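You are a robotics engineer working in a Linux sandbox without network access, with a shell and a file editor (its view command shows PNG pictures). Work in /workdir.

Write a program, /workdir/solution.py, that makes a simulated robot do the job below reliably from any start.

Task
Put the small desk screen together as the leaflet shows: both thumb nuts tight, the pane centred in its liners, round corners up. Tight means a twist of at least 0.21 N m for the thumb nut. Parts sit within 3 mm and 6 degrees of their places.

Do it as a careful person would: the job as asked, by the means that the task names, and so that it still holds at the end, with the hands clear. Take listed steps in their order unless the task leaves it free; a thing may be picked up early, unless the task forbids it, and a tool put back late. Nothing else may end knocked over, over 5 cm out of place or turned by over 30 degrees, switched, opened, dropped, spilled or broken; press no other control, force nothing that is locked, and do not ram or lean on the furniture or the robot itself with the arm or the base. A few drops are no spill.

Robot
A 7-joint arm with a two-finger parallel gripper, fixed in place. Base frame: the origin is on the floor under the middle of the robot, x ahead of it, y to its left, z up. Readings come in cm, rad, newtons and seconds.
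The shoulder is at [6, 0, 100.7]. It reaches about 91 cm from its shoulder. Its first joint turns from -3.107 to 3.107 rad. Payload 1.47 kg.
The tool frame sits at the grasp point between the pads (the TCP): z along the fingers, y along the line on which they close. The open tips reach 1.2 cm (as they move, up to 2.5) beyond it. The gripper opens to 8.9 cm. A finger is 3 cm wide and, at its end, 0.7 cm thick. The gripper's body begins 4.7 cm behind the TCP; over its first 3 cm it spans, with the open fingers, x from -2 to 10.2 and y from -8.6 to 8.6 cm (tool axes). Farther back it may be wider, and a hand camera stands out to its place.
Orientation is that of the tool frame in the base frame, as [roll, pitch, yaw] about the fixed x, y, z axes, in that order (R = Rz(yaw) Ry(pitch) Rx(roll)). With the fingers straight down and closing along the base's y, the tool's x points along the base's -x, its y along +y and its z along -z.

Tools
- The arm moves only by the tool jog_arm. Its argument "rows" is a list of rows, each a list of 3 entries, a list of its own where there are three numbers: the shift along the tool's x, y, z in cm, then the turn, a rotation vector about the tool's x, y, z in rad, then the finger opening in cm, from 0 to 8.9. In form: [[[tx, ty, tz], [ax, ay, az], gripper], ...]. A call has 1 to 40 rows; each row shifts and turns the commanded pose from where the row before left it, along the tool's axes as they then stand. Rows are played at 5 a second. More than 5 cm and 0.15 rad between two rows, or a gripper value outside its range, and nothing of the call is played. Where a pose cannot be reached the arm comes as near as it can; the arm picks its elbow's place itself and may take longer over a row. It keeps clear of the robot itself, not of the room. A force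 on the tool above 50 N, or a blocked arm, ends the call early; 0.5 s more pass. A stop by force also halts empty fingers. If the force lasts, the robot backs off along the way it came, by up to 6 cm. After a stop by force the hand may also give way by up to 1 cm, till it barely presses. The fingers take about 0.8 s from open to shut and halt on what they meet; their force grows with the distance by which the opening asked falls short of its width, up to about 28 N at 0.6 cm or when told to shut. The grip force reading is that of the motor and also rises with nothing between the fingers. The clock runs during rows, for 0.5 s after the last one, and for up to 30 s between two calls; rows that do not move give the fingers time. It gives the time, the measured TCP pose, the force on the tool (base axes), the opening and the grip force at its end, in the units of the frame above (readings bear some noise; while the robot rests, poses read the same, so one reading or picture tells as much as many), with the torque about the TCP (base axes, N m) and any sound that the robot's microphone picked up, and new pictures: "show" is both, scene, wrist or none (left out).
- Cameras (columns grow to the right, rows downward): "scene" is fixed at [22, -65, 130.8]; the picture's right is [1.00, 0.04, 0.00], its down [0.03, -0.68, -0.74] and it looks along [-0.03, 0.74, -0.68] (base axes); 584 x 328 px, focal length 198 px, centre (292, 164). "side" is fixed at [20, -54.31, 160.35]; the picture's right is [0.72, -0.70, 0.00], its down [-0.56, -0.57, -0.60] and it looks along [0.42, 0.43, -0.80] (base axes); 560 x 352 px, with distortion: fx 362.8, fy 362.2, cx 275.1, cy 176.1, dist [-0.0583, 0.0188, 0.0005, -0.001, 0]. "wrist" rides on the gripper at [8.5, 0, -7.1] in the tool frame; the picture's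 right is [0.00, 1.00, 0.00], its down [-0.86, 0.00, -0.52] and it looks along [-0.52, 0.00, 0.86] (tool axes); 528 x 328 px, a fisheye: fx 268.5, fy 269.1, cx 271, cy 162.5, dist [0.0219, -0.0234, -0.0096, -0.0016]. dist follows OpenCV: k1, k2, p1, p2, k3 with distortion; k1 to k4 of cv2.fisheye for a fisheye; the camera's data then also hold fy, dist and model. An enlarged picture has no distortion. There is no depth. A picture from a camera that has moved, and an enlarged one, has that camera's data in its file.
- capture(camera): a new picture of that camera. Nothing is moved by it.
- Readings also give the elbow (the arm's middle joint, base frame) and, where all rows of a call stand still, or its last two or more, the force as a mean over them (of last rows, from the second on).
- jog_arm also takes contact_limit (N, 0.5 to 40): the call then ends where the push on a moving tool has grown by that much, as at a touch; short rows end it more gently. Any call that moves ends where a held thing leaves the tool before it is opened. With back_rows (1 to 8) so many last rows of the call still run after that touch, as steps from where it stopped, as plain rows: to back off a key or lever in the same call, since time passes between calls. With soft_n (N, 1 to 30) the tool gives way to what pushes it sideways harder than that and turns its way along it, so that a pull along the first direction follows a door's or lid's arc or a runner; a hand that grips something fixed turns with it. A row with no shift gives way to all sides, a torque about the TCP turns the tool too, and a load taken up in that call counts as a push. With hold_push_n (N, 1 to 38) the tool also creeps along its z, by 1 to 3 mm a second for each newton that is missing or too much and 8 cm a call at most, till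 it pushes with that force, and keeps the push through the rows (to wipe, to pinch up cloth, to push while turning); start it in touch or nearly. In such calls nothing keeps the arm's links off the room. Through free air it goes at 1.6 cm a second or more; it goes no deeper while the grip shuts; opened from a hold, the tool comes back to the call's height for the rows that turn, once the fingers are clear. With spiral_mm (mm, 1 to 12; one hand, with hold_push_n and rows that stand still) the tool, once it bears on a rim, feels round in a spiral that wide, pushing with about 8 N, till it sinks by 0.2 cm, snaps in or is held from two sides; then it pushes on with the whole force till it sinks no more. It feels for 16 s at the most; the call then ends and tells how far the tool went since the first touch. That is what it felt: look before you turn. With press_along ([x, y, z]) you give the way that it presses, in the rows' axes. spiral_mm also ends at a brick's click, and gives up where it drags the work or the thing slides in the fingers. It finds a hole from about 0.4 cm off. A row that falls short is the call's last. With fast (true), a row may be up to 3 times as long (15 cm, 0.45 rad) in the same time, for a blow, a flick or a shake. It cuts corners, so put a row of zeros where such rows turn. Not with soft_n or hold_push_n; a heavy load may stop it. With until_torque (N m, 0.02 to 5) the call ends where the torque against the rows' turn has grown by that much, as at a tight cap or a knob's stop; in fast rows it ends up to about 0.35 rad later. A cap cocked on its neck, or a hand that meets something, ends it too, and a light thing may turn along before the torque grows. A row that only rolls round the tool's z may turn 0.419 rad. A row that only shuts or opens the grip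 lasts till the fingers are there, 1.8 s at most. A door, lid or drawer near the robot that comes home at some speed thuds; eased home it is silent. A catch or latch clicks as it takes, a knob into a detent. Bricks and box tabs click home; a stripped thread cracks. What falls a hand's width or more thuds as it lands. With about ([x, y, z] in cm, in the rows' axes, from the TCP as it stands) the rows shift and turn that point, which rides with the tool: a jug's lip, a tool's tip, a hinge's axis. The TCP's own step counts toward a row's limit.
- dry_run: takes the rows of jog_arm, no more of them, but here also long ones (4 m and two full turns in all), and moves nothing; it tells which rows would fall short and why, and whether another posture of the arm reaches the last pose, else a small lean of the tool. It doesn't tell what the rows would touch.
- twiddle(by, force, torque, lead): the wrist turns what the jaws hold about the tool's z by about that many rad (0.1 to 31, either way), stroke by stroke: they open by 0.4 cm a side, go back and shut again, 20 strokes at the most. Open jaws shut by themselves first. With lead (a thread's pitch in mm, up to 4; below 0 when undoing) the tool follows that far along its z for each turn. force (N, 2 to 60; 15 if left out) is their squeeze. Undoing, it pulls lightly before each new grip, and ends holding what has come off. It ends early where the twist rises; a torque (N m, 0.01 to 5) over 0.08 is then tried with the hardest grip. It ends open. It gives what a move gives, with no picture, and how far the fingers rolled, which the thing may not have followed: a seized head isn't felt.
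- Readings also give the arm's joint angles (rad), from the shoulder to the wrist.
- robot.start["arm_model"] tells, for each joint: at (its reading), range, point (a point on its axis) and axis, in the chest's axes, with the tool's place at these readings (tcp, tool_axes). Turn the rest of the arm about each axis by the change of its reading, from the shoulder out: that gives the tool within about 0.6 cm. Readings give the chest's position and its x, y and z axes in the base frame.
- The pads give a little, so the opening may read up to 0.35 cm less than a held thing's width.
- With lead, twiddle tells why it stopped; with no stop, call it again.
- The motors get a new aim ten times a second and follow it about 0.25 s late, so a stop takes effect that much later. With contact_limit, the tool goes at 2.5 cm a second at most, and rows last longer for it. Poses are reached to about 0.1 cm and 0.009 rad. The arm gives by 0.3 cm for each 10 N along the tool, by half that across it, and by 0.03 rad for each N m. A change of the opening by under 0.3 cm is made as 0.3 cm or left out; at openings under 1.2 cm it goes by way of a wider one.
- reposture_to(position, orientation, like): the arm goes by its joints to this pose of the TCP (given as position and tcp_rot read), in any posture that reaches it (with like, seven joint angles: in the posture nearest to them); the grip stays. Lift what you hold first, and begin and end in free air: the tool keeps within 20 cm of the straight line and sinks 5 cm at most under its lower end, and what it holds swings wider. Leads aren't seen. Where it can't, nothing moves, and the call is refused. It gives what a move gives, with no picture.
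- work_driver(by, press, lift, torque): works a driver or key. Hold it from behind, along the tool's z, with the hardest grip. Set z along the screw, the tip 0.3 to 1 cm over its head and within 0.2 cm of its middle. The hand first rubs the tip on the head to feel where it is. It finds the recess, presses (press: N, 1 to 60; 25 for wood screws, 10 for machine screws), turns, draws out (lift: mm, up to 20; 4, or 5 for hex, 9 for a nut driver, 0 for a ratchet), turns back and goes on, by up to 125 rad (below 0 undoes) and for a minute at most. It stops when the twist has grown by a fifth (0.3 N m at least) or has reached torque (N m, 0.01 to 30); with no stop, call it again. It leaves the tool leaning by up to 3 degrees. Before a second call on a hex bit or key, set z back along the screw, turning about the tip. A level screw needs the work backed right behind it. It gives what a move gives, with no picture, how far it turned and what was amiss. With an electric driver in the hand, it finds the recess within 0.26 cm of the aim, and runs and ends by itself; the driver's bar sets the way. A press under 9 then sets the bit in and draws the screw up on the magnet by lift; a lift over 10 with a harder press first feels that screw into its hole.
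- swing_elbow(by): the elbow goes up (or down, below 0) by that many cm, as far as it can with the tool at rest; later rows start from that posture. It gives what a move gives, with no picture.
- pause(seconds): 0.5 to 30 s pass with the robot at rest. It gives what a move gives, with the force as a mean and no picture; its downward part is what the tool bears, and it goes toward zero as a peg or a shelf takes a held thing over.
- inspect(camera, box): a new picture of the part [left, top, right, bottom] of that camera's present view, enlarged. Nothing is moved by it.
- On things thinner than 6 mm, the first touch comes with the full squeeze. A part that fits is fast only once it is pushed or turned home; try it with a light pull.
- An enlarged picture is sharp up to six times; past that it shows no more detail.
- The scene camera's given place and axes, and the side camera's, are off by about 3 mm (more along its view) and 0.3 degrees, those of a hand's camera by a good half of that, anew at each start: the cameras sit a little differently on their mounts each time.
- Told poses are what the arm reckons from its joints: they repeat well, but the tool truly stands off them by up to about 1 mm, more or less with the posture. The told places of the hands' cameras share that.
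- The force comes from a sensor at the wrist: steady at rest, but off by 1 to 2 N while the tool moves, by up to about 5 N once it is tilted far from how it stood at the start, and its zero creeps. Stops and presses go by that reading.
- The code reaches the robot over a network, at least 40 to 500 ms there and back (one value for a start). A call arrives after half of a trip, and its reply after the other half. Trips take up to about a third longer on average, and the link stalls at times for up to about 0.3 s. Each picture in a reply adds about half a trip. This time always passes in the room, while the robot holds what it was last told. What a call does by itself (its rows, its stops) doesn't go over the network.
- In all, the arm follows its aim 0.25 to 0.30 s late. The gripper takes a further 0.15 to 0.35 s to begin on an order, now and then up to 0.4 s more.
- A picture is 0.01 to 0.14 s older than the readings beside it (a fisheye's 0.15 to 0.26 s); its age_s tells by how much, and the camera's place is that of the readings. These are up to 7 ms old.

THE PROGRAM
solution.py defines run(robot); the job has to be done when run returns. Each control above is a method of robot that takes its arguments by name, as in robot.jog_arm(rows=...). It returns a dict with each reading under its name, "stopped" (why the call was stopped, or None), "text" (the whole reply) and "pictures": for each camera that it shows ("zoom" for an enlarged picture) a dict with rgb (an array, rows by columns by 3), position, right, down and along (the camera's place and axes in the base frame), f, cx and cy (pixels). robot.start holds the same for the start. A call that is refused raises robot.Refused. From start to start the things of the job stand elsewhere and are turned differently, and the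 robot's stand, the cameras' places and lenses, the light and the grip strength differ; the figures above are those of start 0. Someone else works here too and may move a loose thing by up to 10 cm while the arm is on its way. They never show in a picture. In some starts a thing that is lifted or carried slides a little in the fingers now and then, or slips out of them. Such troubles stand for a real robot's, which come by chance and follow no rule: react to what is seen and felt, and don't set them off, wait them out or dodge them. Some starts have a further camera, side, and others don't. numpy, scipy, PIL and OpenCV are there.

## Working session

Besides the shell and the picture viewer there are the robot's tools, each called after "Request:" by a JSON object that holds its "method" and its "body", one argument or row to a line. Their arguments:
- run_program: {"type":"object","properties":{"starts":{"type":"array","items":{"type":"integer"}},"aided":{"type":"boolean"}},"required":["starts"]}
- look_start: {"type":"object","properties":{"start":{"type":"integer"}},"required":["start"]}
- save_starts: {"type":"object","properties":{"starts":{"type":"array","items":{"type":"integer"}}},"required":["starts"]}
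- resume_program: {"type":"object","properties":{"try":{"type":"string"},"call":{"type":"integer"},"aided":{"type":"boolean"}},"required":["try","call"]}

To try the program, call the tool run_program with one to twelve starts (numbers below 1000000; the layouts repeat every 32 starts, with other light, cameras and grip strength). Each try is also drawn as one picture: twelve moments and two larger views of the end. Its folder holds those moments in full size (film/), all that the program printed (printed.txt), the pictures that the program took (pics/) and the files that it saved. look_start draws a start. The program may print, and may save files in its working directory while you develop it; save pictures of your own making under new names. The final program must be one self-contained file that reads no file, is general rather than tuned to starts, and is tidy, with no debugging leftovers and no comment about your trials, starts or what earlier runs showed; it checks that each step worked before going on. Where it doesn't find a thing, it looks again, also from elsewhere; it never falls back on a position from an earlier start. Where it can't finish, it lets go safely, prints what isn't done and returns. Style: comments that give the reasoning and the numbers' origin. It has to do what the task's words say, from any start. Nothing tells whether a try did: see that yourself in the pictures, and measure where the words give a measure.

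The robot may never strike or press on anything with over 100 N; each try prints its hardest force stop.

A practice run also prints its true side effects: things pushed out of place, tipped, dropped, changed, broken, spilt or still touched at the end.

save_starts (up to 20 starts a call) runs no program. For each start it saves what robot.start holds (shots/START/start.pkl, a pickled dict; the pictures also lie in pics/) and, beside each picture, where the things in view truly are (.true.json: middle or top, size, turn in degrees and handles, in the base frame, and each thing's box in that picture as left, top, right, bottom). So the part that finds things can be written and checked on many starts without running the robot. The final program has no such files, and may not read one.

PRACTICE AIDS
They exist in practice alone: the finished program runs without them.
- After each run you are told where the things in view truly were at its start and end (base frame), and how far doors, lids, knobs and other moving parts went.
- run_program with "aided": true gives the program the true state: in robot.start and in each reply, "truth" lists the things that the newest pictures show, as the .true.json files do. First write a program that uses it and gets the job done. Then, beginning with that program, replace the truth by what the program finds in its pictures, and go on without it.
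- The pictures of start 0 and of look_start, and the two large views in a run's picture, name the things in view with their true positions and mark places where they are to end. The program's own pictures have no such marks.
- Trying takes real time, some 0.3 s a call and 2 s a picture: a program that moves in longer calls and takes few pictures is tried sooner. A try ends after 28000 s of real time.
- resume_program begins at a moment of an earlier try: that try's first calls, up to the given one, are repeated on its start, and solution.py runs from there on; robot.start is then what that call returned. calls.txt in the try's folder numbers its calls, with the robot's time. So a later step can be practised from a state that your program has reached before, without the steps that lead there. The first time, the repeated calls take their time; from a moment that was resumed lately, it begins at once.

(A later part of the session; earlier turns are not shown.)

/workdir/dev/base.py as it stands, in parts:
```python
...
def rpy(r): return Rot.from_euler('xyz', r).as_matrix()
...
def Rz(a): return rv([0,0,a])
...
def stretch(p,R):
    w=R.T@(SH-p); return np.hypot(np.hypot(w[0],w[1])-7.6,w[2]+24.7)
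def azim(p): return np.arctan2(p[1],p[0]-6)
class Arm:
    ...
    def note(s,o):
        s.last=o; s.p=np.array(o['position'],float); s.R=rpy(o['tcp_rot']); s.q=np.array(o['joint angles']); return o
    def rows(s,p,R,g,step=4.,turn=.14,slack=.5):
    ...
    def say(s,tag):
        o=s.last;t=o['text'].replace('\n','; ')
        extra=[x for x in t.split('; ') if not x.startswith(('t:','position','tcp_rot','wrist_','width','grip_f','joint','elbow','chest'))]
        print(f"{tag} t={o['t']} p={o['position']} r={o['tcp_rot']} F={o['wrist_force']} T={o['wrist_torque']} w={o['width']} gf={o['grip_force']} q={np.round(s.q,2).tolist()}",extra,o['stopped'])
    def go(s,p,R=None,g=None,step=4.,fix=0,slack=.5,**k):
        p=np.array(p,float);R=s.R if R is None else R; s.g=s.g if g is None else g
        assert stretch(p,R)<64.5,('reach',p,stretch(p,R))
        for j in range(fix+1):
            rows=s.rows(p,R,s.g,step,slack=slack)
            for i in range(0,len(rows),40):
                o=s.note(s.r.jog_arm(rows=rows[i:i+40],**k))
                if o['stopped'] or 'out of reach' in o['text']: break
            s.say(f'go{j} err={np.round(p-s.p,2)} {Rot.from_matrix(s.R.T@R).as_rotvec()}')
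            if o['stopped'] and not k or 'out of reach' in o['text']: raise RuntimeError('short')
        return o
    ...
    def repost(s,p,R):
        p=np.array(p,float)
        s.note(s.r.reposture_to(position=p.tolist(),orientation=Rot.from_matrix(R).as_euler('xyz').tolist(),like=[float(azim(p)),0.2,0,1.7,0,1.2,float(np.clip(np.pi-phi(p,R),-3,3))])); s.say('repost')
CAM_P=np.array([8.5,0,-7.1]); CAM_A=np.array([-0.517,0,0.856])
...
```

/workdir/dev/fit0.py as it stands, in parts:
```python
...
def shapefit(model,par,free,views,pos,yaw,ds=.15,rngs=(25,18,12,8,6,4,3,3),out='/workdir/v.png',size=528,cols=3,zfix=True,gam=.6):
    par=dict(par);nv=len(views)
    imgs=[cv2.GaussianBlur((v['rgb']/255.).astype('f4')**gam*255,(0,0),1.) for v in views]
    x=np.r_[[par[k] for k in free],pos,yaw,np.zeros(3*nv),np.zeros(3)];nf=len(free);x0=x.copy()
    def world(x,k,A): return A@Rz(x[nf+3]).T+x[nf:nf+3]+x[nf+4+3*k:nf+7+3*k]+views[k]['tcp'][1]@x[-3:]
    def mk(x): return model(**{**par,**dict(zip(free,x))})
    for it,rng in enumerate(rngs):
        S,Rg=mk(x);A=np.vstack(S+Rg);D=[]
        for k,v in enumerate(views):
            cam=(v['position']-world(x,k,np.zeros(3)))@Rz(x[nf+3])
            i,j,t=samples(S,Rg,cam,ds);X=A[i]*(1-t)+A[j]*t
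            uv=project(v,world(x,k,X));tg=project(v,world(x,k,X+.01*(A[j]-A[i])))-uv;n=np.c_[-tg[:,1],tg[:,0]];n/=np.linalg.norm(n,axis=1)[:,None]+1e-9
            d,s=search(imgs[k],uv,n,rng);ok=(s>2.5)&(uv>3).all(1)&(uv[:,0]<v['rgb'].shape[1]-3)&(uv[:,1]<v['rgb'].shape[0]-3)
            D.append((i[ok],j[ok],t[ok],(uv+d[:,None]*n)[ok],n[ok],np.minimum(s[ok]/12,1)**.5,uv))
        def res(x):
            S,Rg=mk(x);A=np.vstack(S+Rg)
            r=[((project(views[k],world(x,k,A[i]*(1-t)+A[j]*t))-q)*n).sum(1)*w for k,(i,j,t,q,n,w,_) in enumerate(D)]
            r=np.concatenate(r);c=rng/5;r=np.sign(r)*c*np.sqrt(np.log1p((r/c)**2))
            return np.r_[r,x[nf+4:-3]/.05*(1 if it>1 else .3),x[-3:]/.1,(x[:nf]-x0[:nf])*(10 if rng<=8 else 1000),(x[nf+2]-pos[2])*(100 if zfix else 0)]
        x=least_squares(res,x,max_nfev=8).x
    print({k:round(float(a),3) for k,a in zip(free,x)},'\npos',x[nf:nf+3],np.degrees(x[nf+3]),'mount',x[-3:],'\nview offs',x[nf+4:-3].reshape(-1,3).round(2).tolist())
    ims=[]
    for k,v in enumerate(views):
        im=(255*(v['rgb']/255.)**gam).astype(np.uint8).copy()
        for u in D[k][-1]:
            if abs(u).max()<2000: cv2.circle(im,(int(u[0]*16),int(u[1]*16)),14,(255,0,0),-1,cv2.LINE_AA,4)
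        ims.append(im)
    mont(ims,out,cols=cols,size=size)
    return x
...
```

View /workdir/v.png

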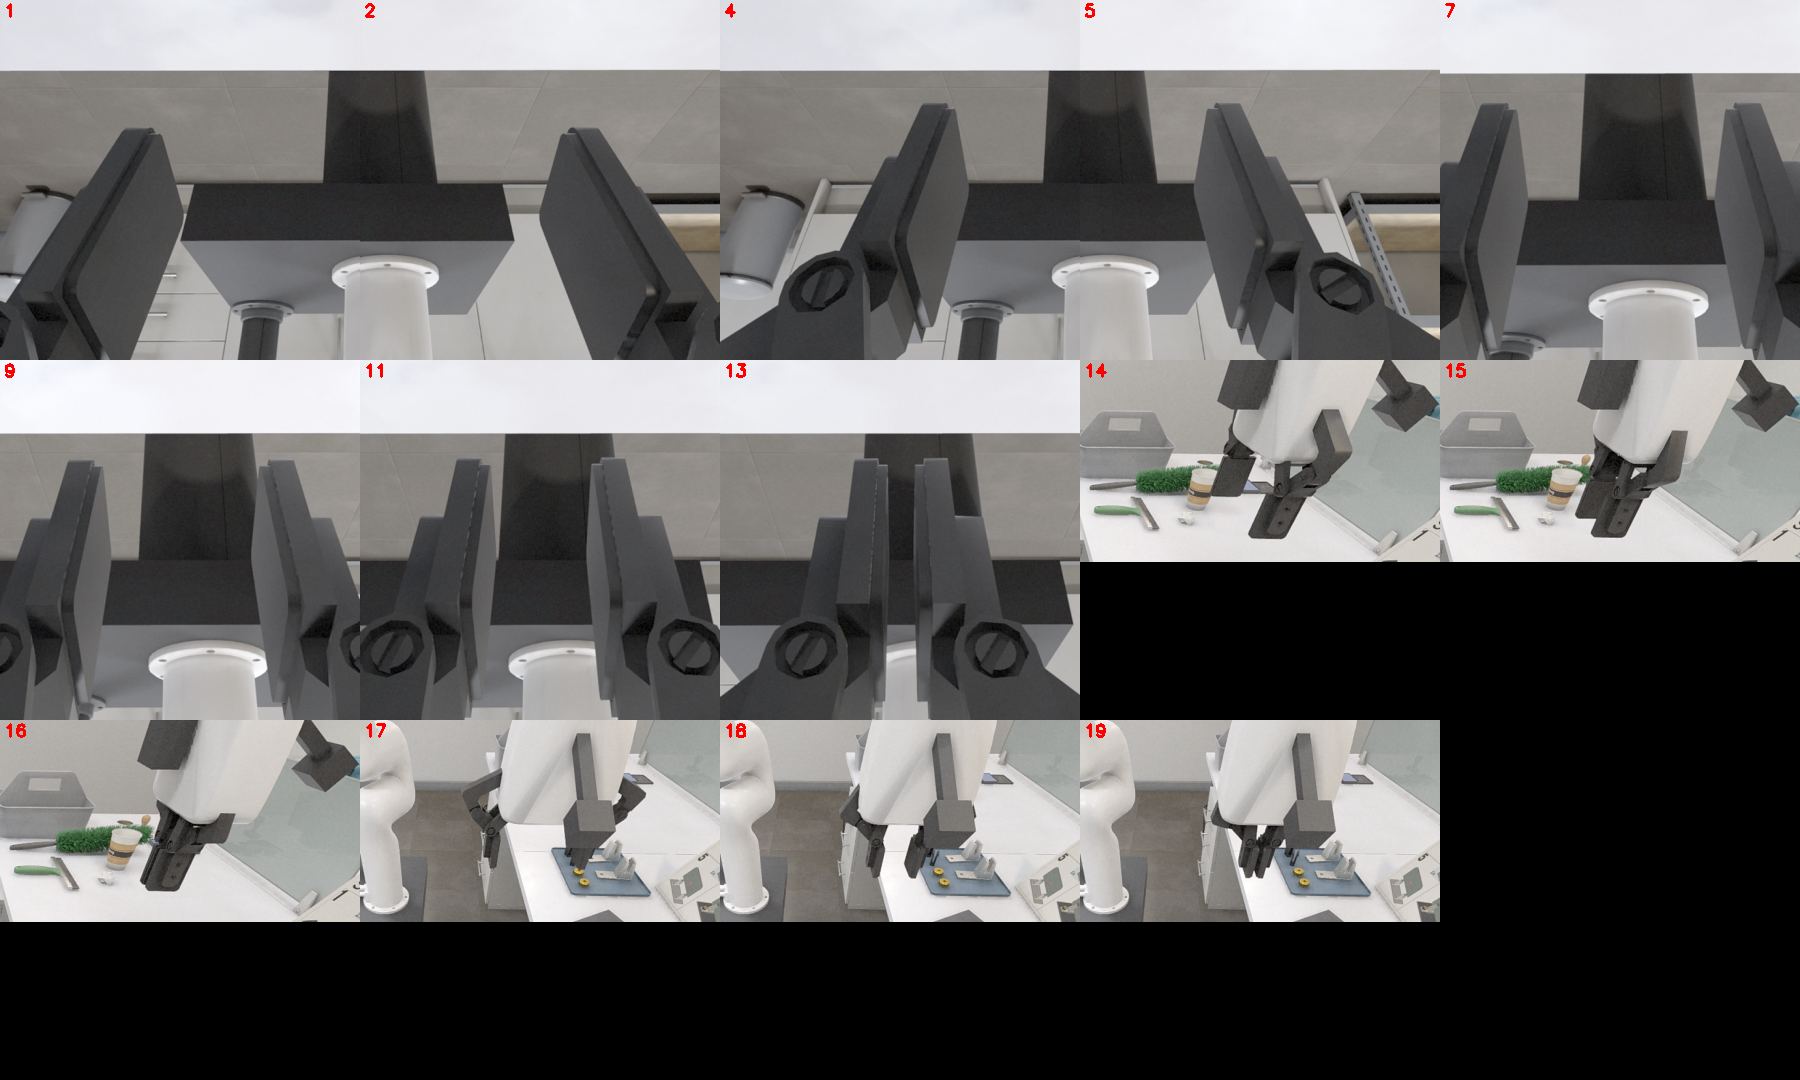

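```bash
cd /workdir; cat > dev/truth.py <<'E'
import json,glob,numpy as np
def truth(i):
    T={}
    for f in glob.glob(f'/workdir/shots/{i}/pics/*.true.json'):
        for t in json.load(open(f))['things']: T[(t['name'],tuple(t['centre']))]=t
    return list(T.values())
E
python3 - <<'E'
import sys;sys.path.insert(0,'/workdir/dev')
from base import *
from truth import truth
print(stretch(np.array([68.03,12.92,87.62]),rpy([3.138,-.309,-3.14])),stretch(np.array([66.74,12.96,93.24]),rpy([3.138,-.309,-3.14])))
r=lambda p:round(float(np.hypot(p[0]-6,p[1])),1)
for i in range(32):
    T=truth(i);g=lambda n:[t for t in T if t['name']==n]
    at=lambda t,l:np.array(t['centre'])+Rz(np.radians(t['yaw']))@l
    P=g('screen foot plate')[0];pn=g('frosted pane')[0]
    print(i,'yaw',P['yaw'],'studs',[r(at(P,[s,-3.4,0])) for s in(-10,10)],'tow',[r(at(P,[s,2.4,0])) for s in(-10,10)],'clamp',[r(at(t,[0,2.5,0])) for t in g('screen clamp')],'lin',max(r(t['centre']) for t in g('clamp liner')),'pane',r(pn['centre']),round(pn['yaw']-np.degrees(azim(pn['centre']))), 'gap',round(min(abs((Rz(np.radians(pn['yaw'])).T@(at(P,[s,-3.4,0])-pn['centre']))[1]) for s in(-10,10))))
E
```

```text
64.72481830417162 64.84710075124636
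0 yaw -65.0 studs [55.7, 70.1] tow [60.3, 73.8] clamp [71.3, 69.3] lin 60.1 pane 74.1 45 gap 16
1 yaw 77.0 studs [70.0, 69.5] tow [64.3, 63.7] clamp [69.5, 66.6] lin 58.9 pane 73.6 40 gap 20
2 yaw -81.0 studs [47.8, 55.3] tow [53.5, 60.3] clamp [70.2, 66.6] lin 60.2 pane 68.3 35 gap 19
3 yaw 115.0 studs [70.9, 59.2] tow [66.7, 54.1] clamp [69.7, 67.3] lin 58.9 pane 79.2 16 gap 27
4 yaw -117.0 studs [58.6, 52.4] tow [63.8, 58.1] clamp [73.9, 70.8] lin 63.5 pane 76.9 43 gap 28
5 yaw -89.0 studs [55.1, 59.1] tow [60.9, 64.6] clamp [66.2, 64.0] lin 55.0 pane 67.4 52 gap 18
6 yaw -86.0 studs [49.1, 57.1] tow [54.7, 62.0] clamp [59.1, 56.8] lin 48.2 pane 63.5 45 gap 18
7 yaw 90.0 studs [59.7, 56.6] tow [54.2, 50.8] clamp [68.1, 64.0] lin 58.6 pane 63.3 40 gap 17
8 yaw -135.0 studs [58.5, 50.9] tow [63.5, 56.6] clamp [59.6, 60.8] lin 47.3 pane 74.7 36 gap 21
9 yaw -105.0 studs [63.0, 62.7] tow [68.7, 68.5] clamp [70.4, 67.5] lin 59.7 pane 72.9 24 gap 22
10 yaw -128.0 studs [57.2, 47.1] tow [61.8, 52.6] clamp [68.7, 65.2] lin 58.7 pane 67.5 31 gap 26
11 yaw -74.0 studs [50.3, 60.3] tow [55.8, 64.9] clamp [66.3, 63.2] lin 56.0 pane 65.5 57 gap 16
12 yaw -98.0 studs [61.6, 63.5] tow [67.4, 69.1] clamp [73.0, 70.2] lin 62.3 pane 69.7 39 gap 22
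13 yaw 123.0 studs [63.3, 51.0] tow [59.4, 46.0] clamp [67.8, 63.6] lin 58.5 pane 65.8 49 gap 23
14 yaw -70.0 studs [48.9, 57.1] tow [54.5, 62.0] clamp [72.5, 68.4] lin 63.1 pane 62.2 30 gap 24
15 yaw 69.0 studs [61.4, 66.2] tow [55.6, 60.9] clamp [75.5, 71.4] lin 65.9 pane 62.4 31 gap 17
16 yaw 82.0 studs [70.6, 70.2] tow [64.9, 64.4] clamp [72.7, 70.9] lin 61.3 pane 73.9 61 gap 15
17 yaw -88.0 studs [56.9, 58.6] tow [62.7, 64.2] clamp [77.1, 73.4] lin 67.1 pane 67.2 46 gap 20
18 yaw -92.0 studs [53.8, 52.6] tow [59.4, 58.3] clamp [74.5, 69.8] lin 65.7 pane 63.0 48 gap 22
19 yaw -129.0 studs [61.6, 52.1] tow [66.3, 57.6] clamp [71.4, 69.7] lin 59.9 pane 73.5 52 gap 27
20 yaw 79.0 studs [72.5, 70.5] tow [66.9, 64.7] clamp [73.6, 71.3] lin 62.5 pane 83.1 18 gap 19
21 yaw -86.0 studs [55.7, 58.6] tow [61.5, 64.1] clamp [75.6, 71.8] lin 65.7 pane 69.9 40 gap 20
22 yaw 125.0 studs [68.1, 54.8] tow [64.4, 50.1] clamp [74.0, 70.8] lin 63.6 pane 69.1 52 gap 19
23 yaw -101.0 studs [62.6, 60.2] tow [68.2, 66.0] clamp [75.8, 71.3] lin 66.6 pane 70.9 51 gap 23
24 yaw -96.0 studs [45.7, 45.2] tow [51.4, 50.9] clamp [67.7, 63.0] lin 59.1 pane 61.4 45 gap 23
25 yaw 115.0 studs [66.1, 57.3] tow [61.3, 51.8] clamp [75.3, 72.1] lin 65.0 pane 64.8 27 gap 18
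26 yaw 78.0 studs [59.2, 55.4] tow [53.8, 49.6] clamp [59.4, 56.6] lin 49.0 pane 70.3 59 gap 21
27 yaw -89.0 studs [55.6, 58.0] tow [61.4, 63.6] clamp [69.1, 65.7] lin 59.0 pane 67.0 18 gap 23
28 yaw 92.0 studs [72.4, 68.4] tow [66.9, 62.6] clamp [71.6, 67.8] lin 61.9 pane 66.3 39 gap 17
29 yaw -119.0 studs [55.2, 45.6] tow [59.9, 51.1] clamp [71.1, 68.4] lin 60.3 pane 63.7 18 gap 22
30 yaw -52.0 studs [43.9, 57.9] tow [48.7, 61.6] clamp [70.3, 66.2] lin 61.1 pane 64.0 17 gap 23
31 yaw -76.0 studs [50.5, 58.4] tow [56.1, 63.4] clamp [68.5, 64.6] lin 58.9 pane 65.9 35 gap 23
```

```bash
mkdir -p /workdir/src; cd /workdir/src; cat > a_geom.py <<'E'
import cv2
import numpy as np
from scipy.spatial import ConvexHull
from scipy.spatial.transform import Rotation


class Trouble(Exception):
    """A step did not work; the message says what was seen or felt."""


# ------------------------------------------------------------------ poses (4 x 4, cm)

def pose(shift=(0, 0, 0), turn=(0, 0, 0)):
    """The pose with this origin, turned by this rotation vector."""
    T = np.eye(4)
    T[:3, :3] = Rotation.from_rotvec(turn).as_matrix()
    T[:3, 3] = shift
    return T


def flat(x, y, z, yaw):
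    return pose((x, y, z), (0, 0, yaw))


def raised(T, height):
    return pose((0, 0, height)) @ T


def inv(T):
    return np.linalg.inv(T)


def carry(T, points):
    return np.asarray(points, float) @ T[:3, :3].T + T[:3, 3]


def rotvec(R):
    return Rotation.from_matrix(R[:3, :3]).as_rotvec()


def heading(R):
    """The part of a rotation that is about the vertical."""
    return np.arctan2(R[1, 0] - R[0, 1], R[0, 0] + R[1, 1])


def lean(T):
    """Angle between a pose's z axis and the vertical."""
    return np.arccos(np.clip(T[2, 2], -1, 1))


def wrap(angle):
    return (angle + np.pi) % (2 * np.pi) - np.pi


def norm(v, axis=None):
    return np.linalg.norm(v, axis=axis)


# ------------------------------------------------------------------ shapes

def box(x0, x1, y0, y1, z0, z1):
    return np.array([[x, y, z] for x in (x0, x1) for y in (y0, y1) for z in (z0, z1)], float)


def prism(half_width, profile):
    """A (y, z) profile drawn out along x."""
    return np.array([[x, y, z] for x in (-half_width, half_width) for y, z in profile], float)


def circle(radius, z, centre=(0, 0), n=24):
    a = np.arange(n) * 2 * np.pi / n
    return np.c_[centre[0] + radius * np.cos(a), centre[1] + radius * np.sin(a), np.full(n, z)]


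class Shape:
    """A rigid thing as a union of convex solids, with sample points along its edges.

    `rims` are (points, normal) pairs: the mouths of holes, which show as edges on a face.
    """

    def __init__(self, solids, rims=(), spacing=0.15):
        self.solids = [np.asarray(s, float) for s in solids]
        self.corners = np.vstack(self.solids)
        self.middle = (self.corners.min(0) + self.corners.max(0)) / 2
        self.radius = norm(self.corners - self.middle, 1).max()
        self.planes, edges = [], []
        for solid in self.solids:
            hull = ConvexHull(solid)
            self.planes.append(np.unique(hull.equations.round(5), axis=0))
            for f, (corners, neighbours) in enumerate(zip(hull.simplices, hull.neighbors)):
                for k, g in enumerate(neighbours):
                    n1, n2 = hull.equations[f, :3], hull.equations[g, :3]
                    if g > f and n1 @ n2 < 0.9995:
                        edges.append((*solid[np.delete(corners, k)], n1, n2, n1 @ n2 < 0.8))
        for points, normal in rims:
            edges += [(a, b, normal, normal, True) for a, b in zip(points, np.roll(points, 1, 0))]
        rows = []
        for a, b, n1, n2, sharp in edges:
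            count = max(1, round(norm(b - a) / spacing))
            rows += [np.r_[a + (b - a) * (k + 0.5) / count, (b - a) / norm(b - a), n1, n2, sharp]
                     for k in range(count)]
        rows = np.array(rows)
        rows = rows[~self._seam(rows)]
        self.points, self.tangents = rows[:, 0:3], rows[:, 3:6]
        self.sides, self.sharp = (rows[:, 6:9], rows[:, 9:12]), rows[:, 12] > 0

    def _seam(self, rows):
        """Where two solids meet flush the union has no edge: half a ring round it is inside."""
        n1, n2 = rows[:, 6:9], rows[:, 9:12]
        across = np.cross(rows[:, 3:6], n1)
        angles = (np.arange(24) + 0.5) * np.pi / 12
        inside = np.mean([self.contains(rows[:, :3] + 0.02 * (np.cos(a) * n1 + np.sin(a) * across))
                          for a in angles], 0)
        bent = (n1 * n2).sum(1) < 0.8
        return (inside > 0.95) | (bent & (abs(inside - 0.5) < 0.03))

    def contains(self, points, margin=0.0):
        return np.any([(points @ p[:, :3].T + p[:, 3]).max(1) < margin for p in self.planes], 0)

    def hides(self, points, eye, margin):
        """Which sight lines from `points` to `eye` pass through the shape, grown by `margin`."""
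        hidden = np.zeros(len(points), bool)
        for p in self.planes:
            rate = (eye - points) @ p[:, :3].T
            cut = -(points @ p[:, :3].T + p[:, 3] - margin) / np.where(abs(rate) < 1e-9, 1e-9, rate)
            enter = np.where(rate <= -1e-9, cut, 0).max(1).clip(0)
            leave = np.where(rate > -1e-9, cut, 1).min(1).clip(max=1)
            hidden |= enter < leave
        return hidden

    def outline(self, eye):
        """Indices of the edge samples that show from `eye` (given in the shape's frame)."""
        front1, front2 = (((eye - self.points) * n).sum(1) > 0 for n in self.sides)
        chosen = np.flatnonzero((front1 != front2) | (front1 & self.sharp))
        return chosen[~self.hides(self.points[chosen], eye, -0.02)]


# The sizes below were measured on the parts, by fitting these shapes to enlarged pictures
# from all round; the outer sizes agree with the listed ones. z = 0 is the underside.
UP, DOWN = np.array([0, 0, 1.0]), np.array([0, 0, -1.0])

# Clamp: origin in the hole, y from the hole to the slot, x along the slot.
FLANGE, SLOT_Y, SLOT_FLOOR, CLAMP_TOP = 0.8, 5.8, 2.8, 6.4
CLAMP = Shape(
    [box(-1.69, 1.69, -1.39, 8.0, 0, 0.78), box(-1.64, 1.64, 5.07, 6.53, 0.78, 2.77)]
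    + [[[sx * w, SLOT_Y + sy * y, z] for sx in (-1, 1)
        for w, y, z in ((1.64, 0.73, 0.78), (1.64, 2.18, 0.78), (1.385, 0.73, 6.38), (1.385, 1.275, 6.38))]
       for sy in (-1, 1)]
    + [box(sx * 1.17, sx * 1.39, SLOT_Y + sy * 0.47, SLOT_Y + sy * 0.73, 2.77, 5.79)
       for sx in (-1, 1) for sy in (-1, 1)],
    rims=[(circle(0.485, 0.78, n=40), UP), (circle(0.485, 0, n=40), DOWN)])

# Thumb nut: a knurled disc on a collar.
NUT_TOP = 1.6
NUT = Shape(
    [np.vstack([circle(1.41, 0.5, n=40), circle(1.41, 1.5, n=40), circle(1.31, NUT_TOP, n=40)]),
     np.vstack([circle(0.9, 0), circle(0.9, 0.5)])],
    rims=[(circle(0.43, NUT_TOP, n=40), UP), (circle(1.31, NUT_TOP, n=40), UP),
          (circle(0.43, 0, n=40), DOWN)], spacing=0.25)

# Liner: a U along x with a thick, flared lip on each wall.
LINER_TOP, LINER_FLOOR = 4.4, 0.3
LINER = Shape(
    [box(-1.1, 1.1, -0.67, 0.67, 0, LINER_FLOOR)]
    + [box(-1.1, 1.1, s * 0.33, s * 0.67, LINER_FLOOR, 3.52) for s in (-1, 1)]
    + [prism(1.1, [(s * 0.33, 3.52), (s * 0.95, 3.52), (s * 0.95, LINER_TOP), (s * 0.55, LINER_TOP),
                   (s * 0.33, 4.02)]) for s in (-1, 1)], spacing=0.12)

# Foot plate: x along it, the studs at -y, two guide ribs behind each stud.
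PLATE_TOP, STUD_X, STUD_Y, STUD_TOP = 0.6, 10.0, -3.4, 2.8
STUDS = [np.vstack([circle(0.4, 0.55, c), circle(0.4, 2.63, c), circle(0.3, STUD_TOP, c)])
         for c in ((-STUD_X, STUD_Y), (STUD_X, STUD_Y))]
RIBS = [box(x + s * 1.85, x + s * 2.19, 0.28, 4.5, 0.55, 0.85) for x in (-STUD_X, STUD_X) for s in (-1, 1)]
PLATE = Shape([box(-17, 17, -5.9, 5.9, 0, 0.55)] + STUDS + RIBS, spacing=0.3)

# Pane: x along it, origin in the middle of its lower edge, the round corners on top.
PANE_HALF, PANE_TOP, PANE_ROUND = 15.0, 17.0, 3.0
PANE = Shape([[[s * x, y, z] for s in (-1, 1) for y in (-0.3, 0.3)
               for x, z in [(PANE_HALF, 0)] + [(PANE_HALF - PANE_ROUND * (1 - np.cos(a)),
                                               PANE_TOP - PANE_ROUND * (1 - np.sin(a)))
                                              for a in np.linspace(0, np.pi / 2, 9)]]], spacing=0.4)


def fingertip(width):
    """How far the tips reach beyond the TCP: they swing on 5.5 cm links, from 1.2 to 2.5 cm."""
    return np.sqrt(5.5 ** 2 - (width / 2 - 0.9) ** 2) - 3.0


def fingers(width):
    """The two fingers with their knuckles, in the tool frame."""
    tip, inner = fingertip(width), width / 2
    sections = [(0.75, 1.55, tip), (1.4, 1.6, tip - 3.5), (2.1, 1.9, tip - 4.6), (4.5, 1.9, tip - 7.5)]
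    return Shape([[[sx * half, side * (inner + y), z] for thick, half, z in pair
                   for sx in (-1, 1) for y in (0, thick)]
                  for pair in zip(sections, sections[1:]) for side in (-1, 1)], spacing=1.0)
E
cat > b_vision.py <<'E'


# ------------------------------------------------------------------ pictures

class Picture:
    """A picture with its camera; `blockers` are (shape, pose) pairs that may hide things in it."""

    def __init__(self, data, blockers=()):
        self.data, self.blockers = data, list(blockers)
        self.pose = np.eye(4)
        axes = np.array([data["right"], data["down"], data["along"]], float).T
        self.pose[:3, :3] = Rotation.from_matrix(axes).as_matrix()
        self.pose[:3, 3] = self.eye = np.array(data["position"], float)
        self.rgb = np.asarray(data["rgb"])
        self.size = np.array(self.rgb.shape[1::-1])
        self.focal = np.array([data["f"], data.get("fy", data["f"])])
        self.centre = np.array([data["cx"], data["cy"]])
        # A gamma of 0.6 lifts the edges of the black liners to the level of the others.
        self.tone = 255 * (self.rgb.astype(np.float32) / 255) ** np.float32(0.6)
        self.smooth = cv2.GaussianBlur(self.tone, (0, 0), 1.0)
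        steps = norm(self.smooth[1:-1:3, 2::3][:, :-1] - self.smooth[1:-1:3, :-2:3][:, :-1], 2) / 2
        self.grain = max(0.4, float(np.median(steps)))
        self.fields = {}

    def project(self, points, camera=None):
        camera = self.pose if camera is None else camera
        local = (np.asarray(points, float) - camera[:3, 3]) @ camera[:3, :3]
        xy, z = local[..., :2], local[..., 2:]
        model, k = self.data.get("model"), self.data.get("dist")
        if model == "fisheye":
            r = norm(xy, -1)[..., None].clip(1e-9)
            a = np.arctan2(r, z)
            xy = xy / r * a * (1 + k[0] * a ** 2 + k[1] * a ** 4 + k[2] * a ** 6 + k[3] * a ** 8)
        else:
            xy = xy / z.clip(1e-3)
            if k is not None:
                r2 = (xy ** 2).sum(-1)[..., None].clip(max=2)
                xy = xy * (1 + k[0] * r2 + k[1] * r2 ** 2 + k[4] * r2 ** 3)
        return xy * self.focal + self.centre

    def inside(self, pixels, border=3):
        return ((pixels > border) & (pixels < self.size - 1 - border)).all(-1)

    def scale(self, point):
        """Pixels per cm at a point."""
        return self.focal[0] / norm(point - self.eye)

    def clear(self, points, margin=0.2):
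        """Which points lie in the picture and are not hidden by a blocker."""
        free = self.inside(self.project(points))
        for shape, T in self.blockers:
            back = inv(T)
            free &= ~shape.hides(carry(back, points), carry(back, self.eye), margin)
        return free

    def edges(self, shape, T):
        """The shape's edge samples that should show: points (own frame), pixels, normals."""
        chosen = shape.outline(carry(inv(T), self.eye))
        chosen = chosen[self.clear(carry(T, shape.points[chosen]))]
        points = shape.points[chosen]
        pixels = self.project(carry(T, points))
        along = self.project(carry(T, points + 0.02 * shape.tangents[chosen])) - pixels
        length = norm(along, 1)
        # An edge that is seen nearly end-on has no direction in the picture.
        keep = length > 0.3 * 0.02 * self.scale(carry(T, shape.middle))
        return points[keep], pixels[keep], (along[:, ::-1] * (-1, 1))[keep] / length[keep, None]

    def field(self, blur):
        """Edge strength (0 to 1) times the edge's doubled angle, as two channels.

        Doubling makes it blind to which side is brighter, which on metal changes with the light.
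        """
        blur = max(0.7, round(blur * 2) / 2)
        if blur not in self.fields:
            inner = min(blur, 1.5)
            tone = cv2.GaussianBlur(self.tone, (0, 0), inner)
            gx, gy = cv2.Sobel(tone, -1, 1, 0) / 8, cv2.Sobel(tone, -1, 0, 1) / 8
            xx, yy, xy = (gx * gx).sum(2), (gy * gy).sum(2), (gx * gy).sum(2)
            total = xx + yy + (2 + 2 * self.grain) ** 2
            self.fields[blur] = cv2.GaussianBlur(np.dstack([(xx - yy) / total, 2 * xy / total]), (0, 0), blur)
        return self.fields[blur]

    def find_edges(self, pixels, normals, span):
        """Along each normal, the offset (px) of the best edge within `span`, and its contrast."""
        offsets = np.arange(-np.ceil(span) - 1, np.ceil(span) + 1.1, 0.5)
        line = pixels[:, None] + offsets[None, :, None] * normals[:, None]
        aside = (normals[:, ::-1] * (-1.5, 1.5))[:, None]
        profile = sum(lookup(self.smooth, line + k * aside) for k in (-1, 0, 1)) / 3
        slope = norm(profile[:, 2:] - profile[:, :-2], 2)
        offsets = offsets[2:-2]
        peak = (slope[:, 1:-1] >= slope[:, :-2]) & (slope[:, 1:-1] > slope[:, 2:])
        merit = np.sqrt(slope[:, 1:-1]) * peak * np.exp(-(offsets / span) ** 2)
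        best, row = merit.argmax(1), np.arange(len(pixels))
        before, at, after = (slope[row, best + k] for k in range(3))
        shift = 0.25 * (before - after) / np.minimum(before - 2 * at + after, -1e-6)
        return offsets[best] + shift.clip(-0.25, 0.25), at * peak[row, best]


def lookup(image, pixels):
    pixels = pixels.astype(np.float32)
    return cv2.remap(image, pixels[..., 0], pixels[..., 1], cv2.INTER_LINEAR, borderMode=cv2.BORDER_REPLICATE)


def nudged(T, pivot, step):
    """T shifted by step[:3] and turned by step[3:] about `pivot`, all in T's own frame."""
    return T @ pose(pivot + step[:3], step[3:]) @ pose(-pivot)


def scan(shape, starts, pictures, shifts, step, samples=150):
    """Edge agreement of each pose in `starts` under each of `shifts` (base frame)."""
    scores = np.zeros((len(starts), len(shifts)))
    for row, T in zip(scores, starts):
        count = 0
        for picture in pictures:
            points, _, normals = picture.edges(shape, T)
            if len(points) < 10:
                continue
            some = np.linspace(0, len(points) - 1, min(samples, len(points))).astype(int)
            nx, ny = normals[some].T
            field = picture.field(0.45 * step * picture.scale(carry(T, shape.middle)))
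            found = lookup(field, picture.project(carry(T, points[some])[None] + shifts[:, None]))
            row += found[..., 0] @ (nx * nx - ny * ny) + found[..., 1] @ (2 * nx * ny)
            count += len(some)
        row /= count + 10
    return scores


def grid(axes, spans, step):
    """Shifts on a grid along the given axes, each out to its span."""
    ranges = [np.arange(-np.floor(s / step), np.floor(s / step) + 0.5) * step for s in spans]
    return np.stack(np.meshgrid(*ranges), -1).reshape(-1, len(spans)) @ np.asarray(axes, float)


class Fit:
    """A fitted pose; `share` of the `count` edge samples in view lie on edges of the pictures."""

    def __init__(self, T, share, count):
        self.pose, self.share, self.count = T, share, count


def refine(shape, T, pictures, slack, span=0.2, prior=None, pivot=None):
    """Moves the pose until the shape's edges lie on those of the pictures.

    `slack` holds the six spreads (cm, rad; in the shape's frame, about `pivot`) by which the pose
    may differ from `prior`. The search narrows from `span` cm to two pixels.
    """
    pivot = shape.middle if pivot is None else np.asarray(pivot, float)
    prior = T if prior is None else prior
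    stiffness = 1 / np.asarray(slack, float)
    hits = count = 0
    for narrowing in (1, 0.7, 0.5, 0.35, 0.25, 0.15, 0):
        slopes, gaps, weights, hits, count = [], [], [], 0, 0
        for picture in pictures:
            points, pixels, normals = picture.edges(shape, T)
            if len(points) < 5:
                continue
            reach = max(2.0, narrowing * span * picture.scale(carry(T, pivot)))
            gap, contrast = picture.find_edges(pixels, normals, reach)
            trust = contrast ** 2 / (contrast ** 2 + (2 + 2 * picture.grain) ** 2)
            moved = [picture.project(carry(nudged(T, pivot, 1e-4 * e), points)) for e in np.eye(6)]
            slopes.append(np.stack([((m - pixels) * normals).sum(1) / 1e-4 for m in moved], 1) / reach)
            gaps.append(gap / reach)
            weights.append(trust)
            hits += ((abs(gap) < 1.5) & (contrast > 1 + 2.5 * picture.grain)).sum()
            count += len(points)
        if count < 10:
            return Fit(T, 0.0, count)
        J, gap, trust = np.vstack(slopes), np.concatenate(gaps), np.concatenate(weights)
        off = inv(prior @ pose(pivot)) @ T @ pose(pivot)
        off = np.r_[off[:3, 3], rotvec(off)]
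        step = np.zeros(6)
        for _ in range(4):
            # Neighbouring samples err alike, so all of them count as about 30 readings.
            w = trust / (1 + ((gap - J @ step) / 0.35) ** 2) * min(1, 30 / count) / 0.25 ** 2
            step = np.linalg.solve(J.T @ (J * w[:, None]) + np.diag(stiffness ** 2),
                                   J.T @ (w * gap) - stiffness ** 2 * off)
        T = nudged(T, pivot, step)
    return Fit(T, hits / count, count)


def locate(shape, starts, pictures, shifts, step, slack, tries=3, pivot=None):
    """The best fit that grows out of the best few cells of a scan."""
    scores = scan(shape, starts, pictures, shifts, step)
    fits = []
    for _ in range(tries):
        i, j = np.unravel_index(scores.argmax(), scores.shape)
        if scores[i, j] < -1:
            break
        fits.append(refine(shape, pose(shifts[j]) @ starts[i], pictures, slack, 1.5 * step, pivot=pivot))
        scores[max(0, i - 1):i + 2, norm(shifts - shifts[j], 1) < 2.1 * step] = -2
    return max(fits, key=lambda fit: fit.share)


def turned(shape, T, angles, axis=UP):
    """T turned about the shape's middle by each of the angles, round an axis of the base frame."""
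    middle = carry(T, shape.middle)
    return [pose(middle, axis * a) @ pose(-middle) @ T for a in angles]
E
cat > c_arm.py <<'E'


# ------------------------------------------------------------------ the arm

FINGERS_DOWN = pose(turn=(0, np.pi, 0))
OPEN = 8.9


class Arm:
    """Moves the tool to poses of the base frame and takes pictures with the hand's camera."""

    def __init__(self, robot):
        self.robot = robot
        self.opening = OPEN
        self.note(robot.start)
        self.aim = self.tool.copy()
        self.lens = Picture(robot.start["pictures"]["wrist"])
        self.mount = inv(self.tool) @ self.lens.pose
        model = robot.start["arm_model"]
        joints, tcp = np.array(model["point"]), np.array(model["tcp"])
        self.shoulder = np.array(robot.start["chest position"]) + joints[1]
        self.span = norm(joints[3] - joints[1]) + norm(joints[5] - joints[3])
        wrist = np.array(model["tool_axes"]) @ (joints[5] - tcp)
        self.wrist_aside, self.wrist_back = norm(wrist[:2]), -wrist[2]

    def note(self, reply):
        self.reply = reply
        self.tool = np.eye(4)
        self.tool[:3, :3] = Rotation.from_euler("xyz", reply["tcp_rot"]).as_matrix()
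        self.tool[:3, 3] = reply["position"]
        self.width = reply["width"]
        self.force = np.array(reply["wrist_force"], float)
        return reply

    def spare(self, T):
        """Reach left over at a pose (cm). The wrist circles the tool's axis, and takes the
        place on that circle that is nearest to the shoulder."""
        s = carry(inv(T), self.shoulder)
        return self.span - np.hypot(norm(s[:2]) - self.wrist_aside, s[2] + self.wrist_back)

    def wind(self, T):
        """The last joint's angle from its end of travel, 0 to 2 pi, in the plain posture."""
        s = carry(inv(T), self.shoulder)
        return np.arctan2(s[1], s[0]) % (2 * np.pi)

    def bearing(self, T):
        return np.arctan2(T[1, 3] - self.shoulder[1], T[0, 3] - self.shoulder[0])

    def path(self, goal, step, wind=None):
        """Poses on the straight way to `goal`, with a soft start and stop.

        The hand turns the way round that keeps the last joint in its range. It may stay up to
        0.5 rad past the end, which the arm makes up for by swinging its elbow, unless `wind`
        names the angle to arrive at.
        """
        start = self.aim
        now = np.pi - self.reply["joint angles"][6]
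        now += wrap(self.wind(start) - now)
        if wind is None:
            wind = now + wrap(self.wind(goal) - now)
            if not -0.5 < wind < 2 * np.pi + 0.5:
                wind = self.wind(goal)
        rough = wind - now + wrap(self.bearing(goal) - self.bearing(start))
        yaw = rough + wrap(heading(goal @ inv(start)) - rough)
        tilt = rotvec(inv(start) @ pose(turn=(0, 0, -yaw)) @ goal)
        shift = goal[:3, 3] - start[:3, 3]
        count = int(np.ceil(max(norm(shift) / step, (abs(yaw) + norm(tilt)) / 0.11, 1)))
        poses = []
        for t in np.arange(1, count + 1) / count:
            t -= 0.3 * np.sin(2 * np.pi * t) / (2 * np.pi)
            T = pose(turn=(0, 0, yaw * t)) @ start @ pose(turn=tilt * t)
            T[:3, 3] = start[:3, 3] + shift * t
            poses.append(T)
        return poses

    def play(self, poses, **options):
        """Plays a list of poses. True if all were played, False if a touch ended it."""
        for first in range(0, len(poses), 40):
            rows = []
            for T in poses[first:first + 40]:
                row = inv(self.aim) @ T
                rows.append([row[:3, 3].tolist(), rotvec(row).tolist(), self.opening])
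                self.aim = T
            reply = self.note(self.robot.jog_arm(rows=rows, **options))
            if "out of reach" in reply["text"]:
                self.aim = self.tool.copy()
                raise Trouble("the arm fell short of a pose")
            if reply["stopped"]:
                self.aim = self.tool.copy()
                return False
        return True

    def move(self, goal, step=3.5, wind=None, via=()):
        """A move through free air."""
        for T in [*via, goal]:
            if self.spare(T) < 0.15:
                raise Trouble("a pose is out of reach")
            poses = self.path(T, step, wind if T is goal else None)
            if not self.play(poses + poses[-1:] * (T is goal)):
                raise Trouble("a move was stopped: %s" % self.reply["stopped"])
        # Rows are relative, so keep the reckoned aim tied to the readings. These scatter round
        # the aim by up to 0.1 cm; only a part of so small a difference is taken over.
        off = inv(self.aim) @ self.tool
        part = 1.0 if norm(off[:3, 3]) > 0.25 or norm(rotvec(off)) > 0.02 else 0.25
        self.aim = self.aim @ pose(part * off[:3, 3], part * rotvec(off))

    def settle(self, goal, point=(0, 0, 0), within=0.03):
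        """Brings `point` (tool frame) to its place at `goal`, sideways to within `within` cm.

        The arm ignores steps under 0.1 cm, so each correction is made as a hop from above.
        """
        wanted = carry(goal, point)
        self.move(goal, via=[raised(goal, 0.25)])
        for _ in range(4):
            miss = wanted - carry(self.tool, point)
            if norm(miss[:2]) < within:
                break
            aim = pose(0.7 * miss) @ self.aim
            self.play([raised(aim, 0.25), aim, aim])

    def feel(self, shift, limit, step=0.2):
        """Shifts the tool (base frame) until it is pushed back by `limit` N. True at a touch."""
        count = int(np.ceil(norm(shift) / step))
        poses = [pose(np.asarray(shift) * k / count) @ self.aim for k in range(1, count + 1)]
        return not self.play(poses, contact_limit=limit)

    def grip(self, opening):
        self.opening = float(opening)
        self.play([self.aim] * 2)
        return self.width

    def unwind(self, goal):
        """Goes to `goal` in the plain posture: elbow up, in the plane of the shoulder and wrist."""
        like = [self.bearing(goal), 0.2, 0, 1.7, 0, 1.2, np.clip(np.pi - self.wind(goal), -3, 3)]
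        self.note(self.robot.reposture_to(
            position=goal[:3, 3].tolist(), like=[float(q) for q in like],
            orientation=Rotation.from_matrix(goal[:3, :3]).as_euler("xyz").tolist()))
        self.aim = self.tool.copy()

    def picture(self, points=None, blockers=()):
        """The hand camera's whole view, or the part of it round `points`, enlarged."""
        if points is None:
            data = self.robot.capture(camera="wrist")["pictures"]["wrist"]
        else:
            pixels = self.lens.project(points, self.tool @ self.mount)
            low, high = pixels.min(0), pixels.max(0)
            # 88 px is a sixth of the width, past which enlarging shows no more.
            half = np.clip((high - low).max() / 2, 44, self.lens.size.min() // 2)
            middle = np.clip((low + high) / 2, half, self.lens.size - half)
            frame = [int(v) for v in (*(middle - half), *(middle + half))]
            data = self.robot.inspect(camera="wrist", box=frame)["pictures"]["zoom"]
        picture = Picture(data, blockers)
        picture.tool = picture.pose @ inv(self.mount)
        picture.blockers.append((fingers(self.width), picture.tool))
        return picture
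E
cat > ../dev/debug.py <<'E'


# ---- development hooks
import pickle,sys
np.set_printoptions(precision=2,suppress=True,linewidth=220)
PICS=[]
def ps(T): return f"{T[:3,3].round(2).tolist()} yaw {np.degrees(heading(T)):.1f} lean {np.degrees(lean(T)):.1f}"
def log(*a): print(*a,flush=True)
class Spy:
    def __init__(s,r): s.r=r;s.start=r.start;s.Refused=r.Refused;s.n=0
    def __getattr__(s,name):
        f=getattr(s.r,name)
        def call(**k):
            s.n+=1;o=f(**k)
            if 'position' in o and name not in('capture','inspect'):
                extra=[x for x in o['text'].split('\n') if not x.startswith(('t:','position','tcp_rot','wrist_','width','grip_f','joint','elbow','chest'))]
                opt={a:b for a,b in k.items() if a not in('rows','like','position','orientation')}
                print(f"  #{s.n} {name[:4]} n={len(k.get('rows',[]))} {opt or ''} t={o['t']} p={o['position']} F={o['wrist_force']} T={o['wrist_torque']} w={o['width']} g={o['grip_force']} q3,7={o['joint angles'][2]:.1f},{o['joint angles'][6]:.1f}",extra or '',flush=True)
            return o
        return call
def overlay(pic,items,text=''):
    im=pic.tone.clip(0,255).astype(np.uint8).copy()
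    for k,(shape,T) in enumerate(items):
        for u in pic.edges(shape,T)[1]: cv2.circle(im,(int(u[0]*16),int(u[1]*16)),12,[(255,0,0),(0,200,0),(0,80,255)][k%3],-1,cv2.LINE_AA,4)
    cv2.putText(im,text,(3,im.shape[0]-6),0,.5,(255,0,255),2)
    return im
NAMES={}
def show(tag,pic,*fits):
    n=len(PICS)
    names={id(v):k for k,v in globals().items() if isinstance(v,Shape)}
    PICS.append(dict(tag=tag,data=pic.data,tool=getattr(pic,'tool',None),fits=[(names.get(id(s)),f.pose,f.share,f.count) for s,f in fits],blockers=[(names.get(id(s)) or s.solids,T) for s,T in pic.blockers]))
    cv2.imwrite(f'o{n:03d}_{tag}.jpg',overlay(pic,[(s,f.pose) for s,f in fits],f'{n} {tag} '+' '.join(f'{f.share:.2f}' for s,f in fits))[:,:,::-1])
    for s,f in fits: log(f'FIT {n} {tag} {names.get(id(s))} {ps(f.pose)} share {f.share:.2f} n {f.count}')
_run=run
def run(robot):
    try: _run(Spy(robot))
    finally: pickle.dump(PICS,open('pics.pkl','wb'))
E
cd ..; cat src/a_geom.py src/b_vision.py src/c_arm.py > lib.py; cat > t.py <<'E'
import time;t=time.time()
from lib import *
import pickle;print(time.time()-t,[len(s.points) for s in(CLAMP,NUT,LINER,PLATE,PANE)])
np.set_printoptions(precision=2,suppress=True)
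P=pickle.load(open('runs/005_start0/P.pkl','rb'))
rng=np.random.default_rng(0)
for shape,T0,I in[(CLAMP,flat(68.54,11.15,75.4,np.radians(-94.3)),(0,4,8,16,20,24,28,32)),(LINER,flat(61.73,17.13,75.4,np.radians(-109.5)),(2,6,10,14,18,22,26,34)),(NUT,flat(61.78,11.6,75.4,0),(3,7,11,19,23)),(PLATE,flat(67.16,-21.7,75,np.radians(-64.7)),(36,38,40,42)),(PANE,flat(62,-48.6,76.2,np.radians(4)),(44,))]:
    for i in I:
        t=time.time();p=Picture(P[i]);T=pose(np.r_[rng.uniform(-.6,.6,2),0])@turned(shape,T0,[rng.uniform(-.05,.05)])[0]
        f=locate(shape,turned(shape,T,np.array([-1,0,1])*.15/shape.radius*1.5),[p],grid(np.eye(3)[:2],(1,1),.1),.1,[1,1,.15,.003,.003,.2])
        print(i,f.pose[:3,3],round(np.degrees(heading(f.pose)),1),round(f.share,2),f.count,round(p.grain,2),round(time.time()-t,2))
E
python3 t.py
```

```text
0.727139949798584 [1412, 536, 588, 1400, 462]
0 [68.29 11.17 75.41] -94.5 0.87 388 0.4 0.11
4 [68.47 11.09 75.38] -94.2 0.85 548 0.4 0.12
8 [68.51 11.18 75.4 ] -94.3 0.87 731 0.47 0.14
16 [68.56 11.22 75.41] -94.4 0.9 638 0.42 0.12
20 [68.61 11.18 75.37] -94.3 0.88 633 0.48 0.12
24 [68.63 11.12 75.39] -94.4 0.92 865 0.55 0.13
28 [68.55 11.18 75.32] -94.6 0.89 781 0.44 0.13
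32 [68.61 11.09 75.42] -94.6 0.87 639 0.44 0.11
2 [61.73 17.15 75.38] -109.5 0.88 327 0.4 0.09
6 [61.71 17.06 75.42] -109.7 0.97 337 0.4 0.09
10 [61.74 17.08 75.39] -109.4 0.94 329 0.41 0.09
14 [61.68 17.18 75.45] -109.4 0.95 305 0.5 0.09
18 [61.74 17.15 75.42] -109.3 0.87 340 0.41 0.08
22 [61.9  17.11 75.55] -108.5 0.92 320 0.43 0.08
26 [61.76 17.13 75.41] -109.4 0.93 327 0.53 0.08
34 [61.79 17.06 75.43] -109.3 0.92 353 0.48 0.09
3 [61.71 11.63 75.35] 8.3 0.95 183 0.4 0.07
7 [61.76 11.55 75.39] -10.7 0.95 177 0.4 0.07
11 [61.74 11.63 75.43] -10.2 0.98 186 0.46 0.07
19 [61.83 11.63 75.38] 2.5 0.97 179 0.4 0.07
23 [61.88 11.62 75.4 ] -7.6 0.96 186 0.4 0.07
36 [ 67.12 -21.72  75.12] -64.8 0.96 283 0.4 0.09
38 [ 67.13 -21.66  75.07] -64.8 0.88 335 0.4 0.1
40 [ 67.15 -21.65  75.02] -64.7 0.94 354 0.4 0.1
42 [ 67.05 -21.76  74.94] -64.7 0.91 330 0.4 0.09
44 [ 62.85 -47.89  76.24] 6.9 0.6 322 0.41 0.06
```

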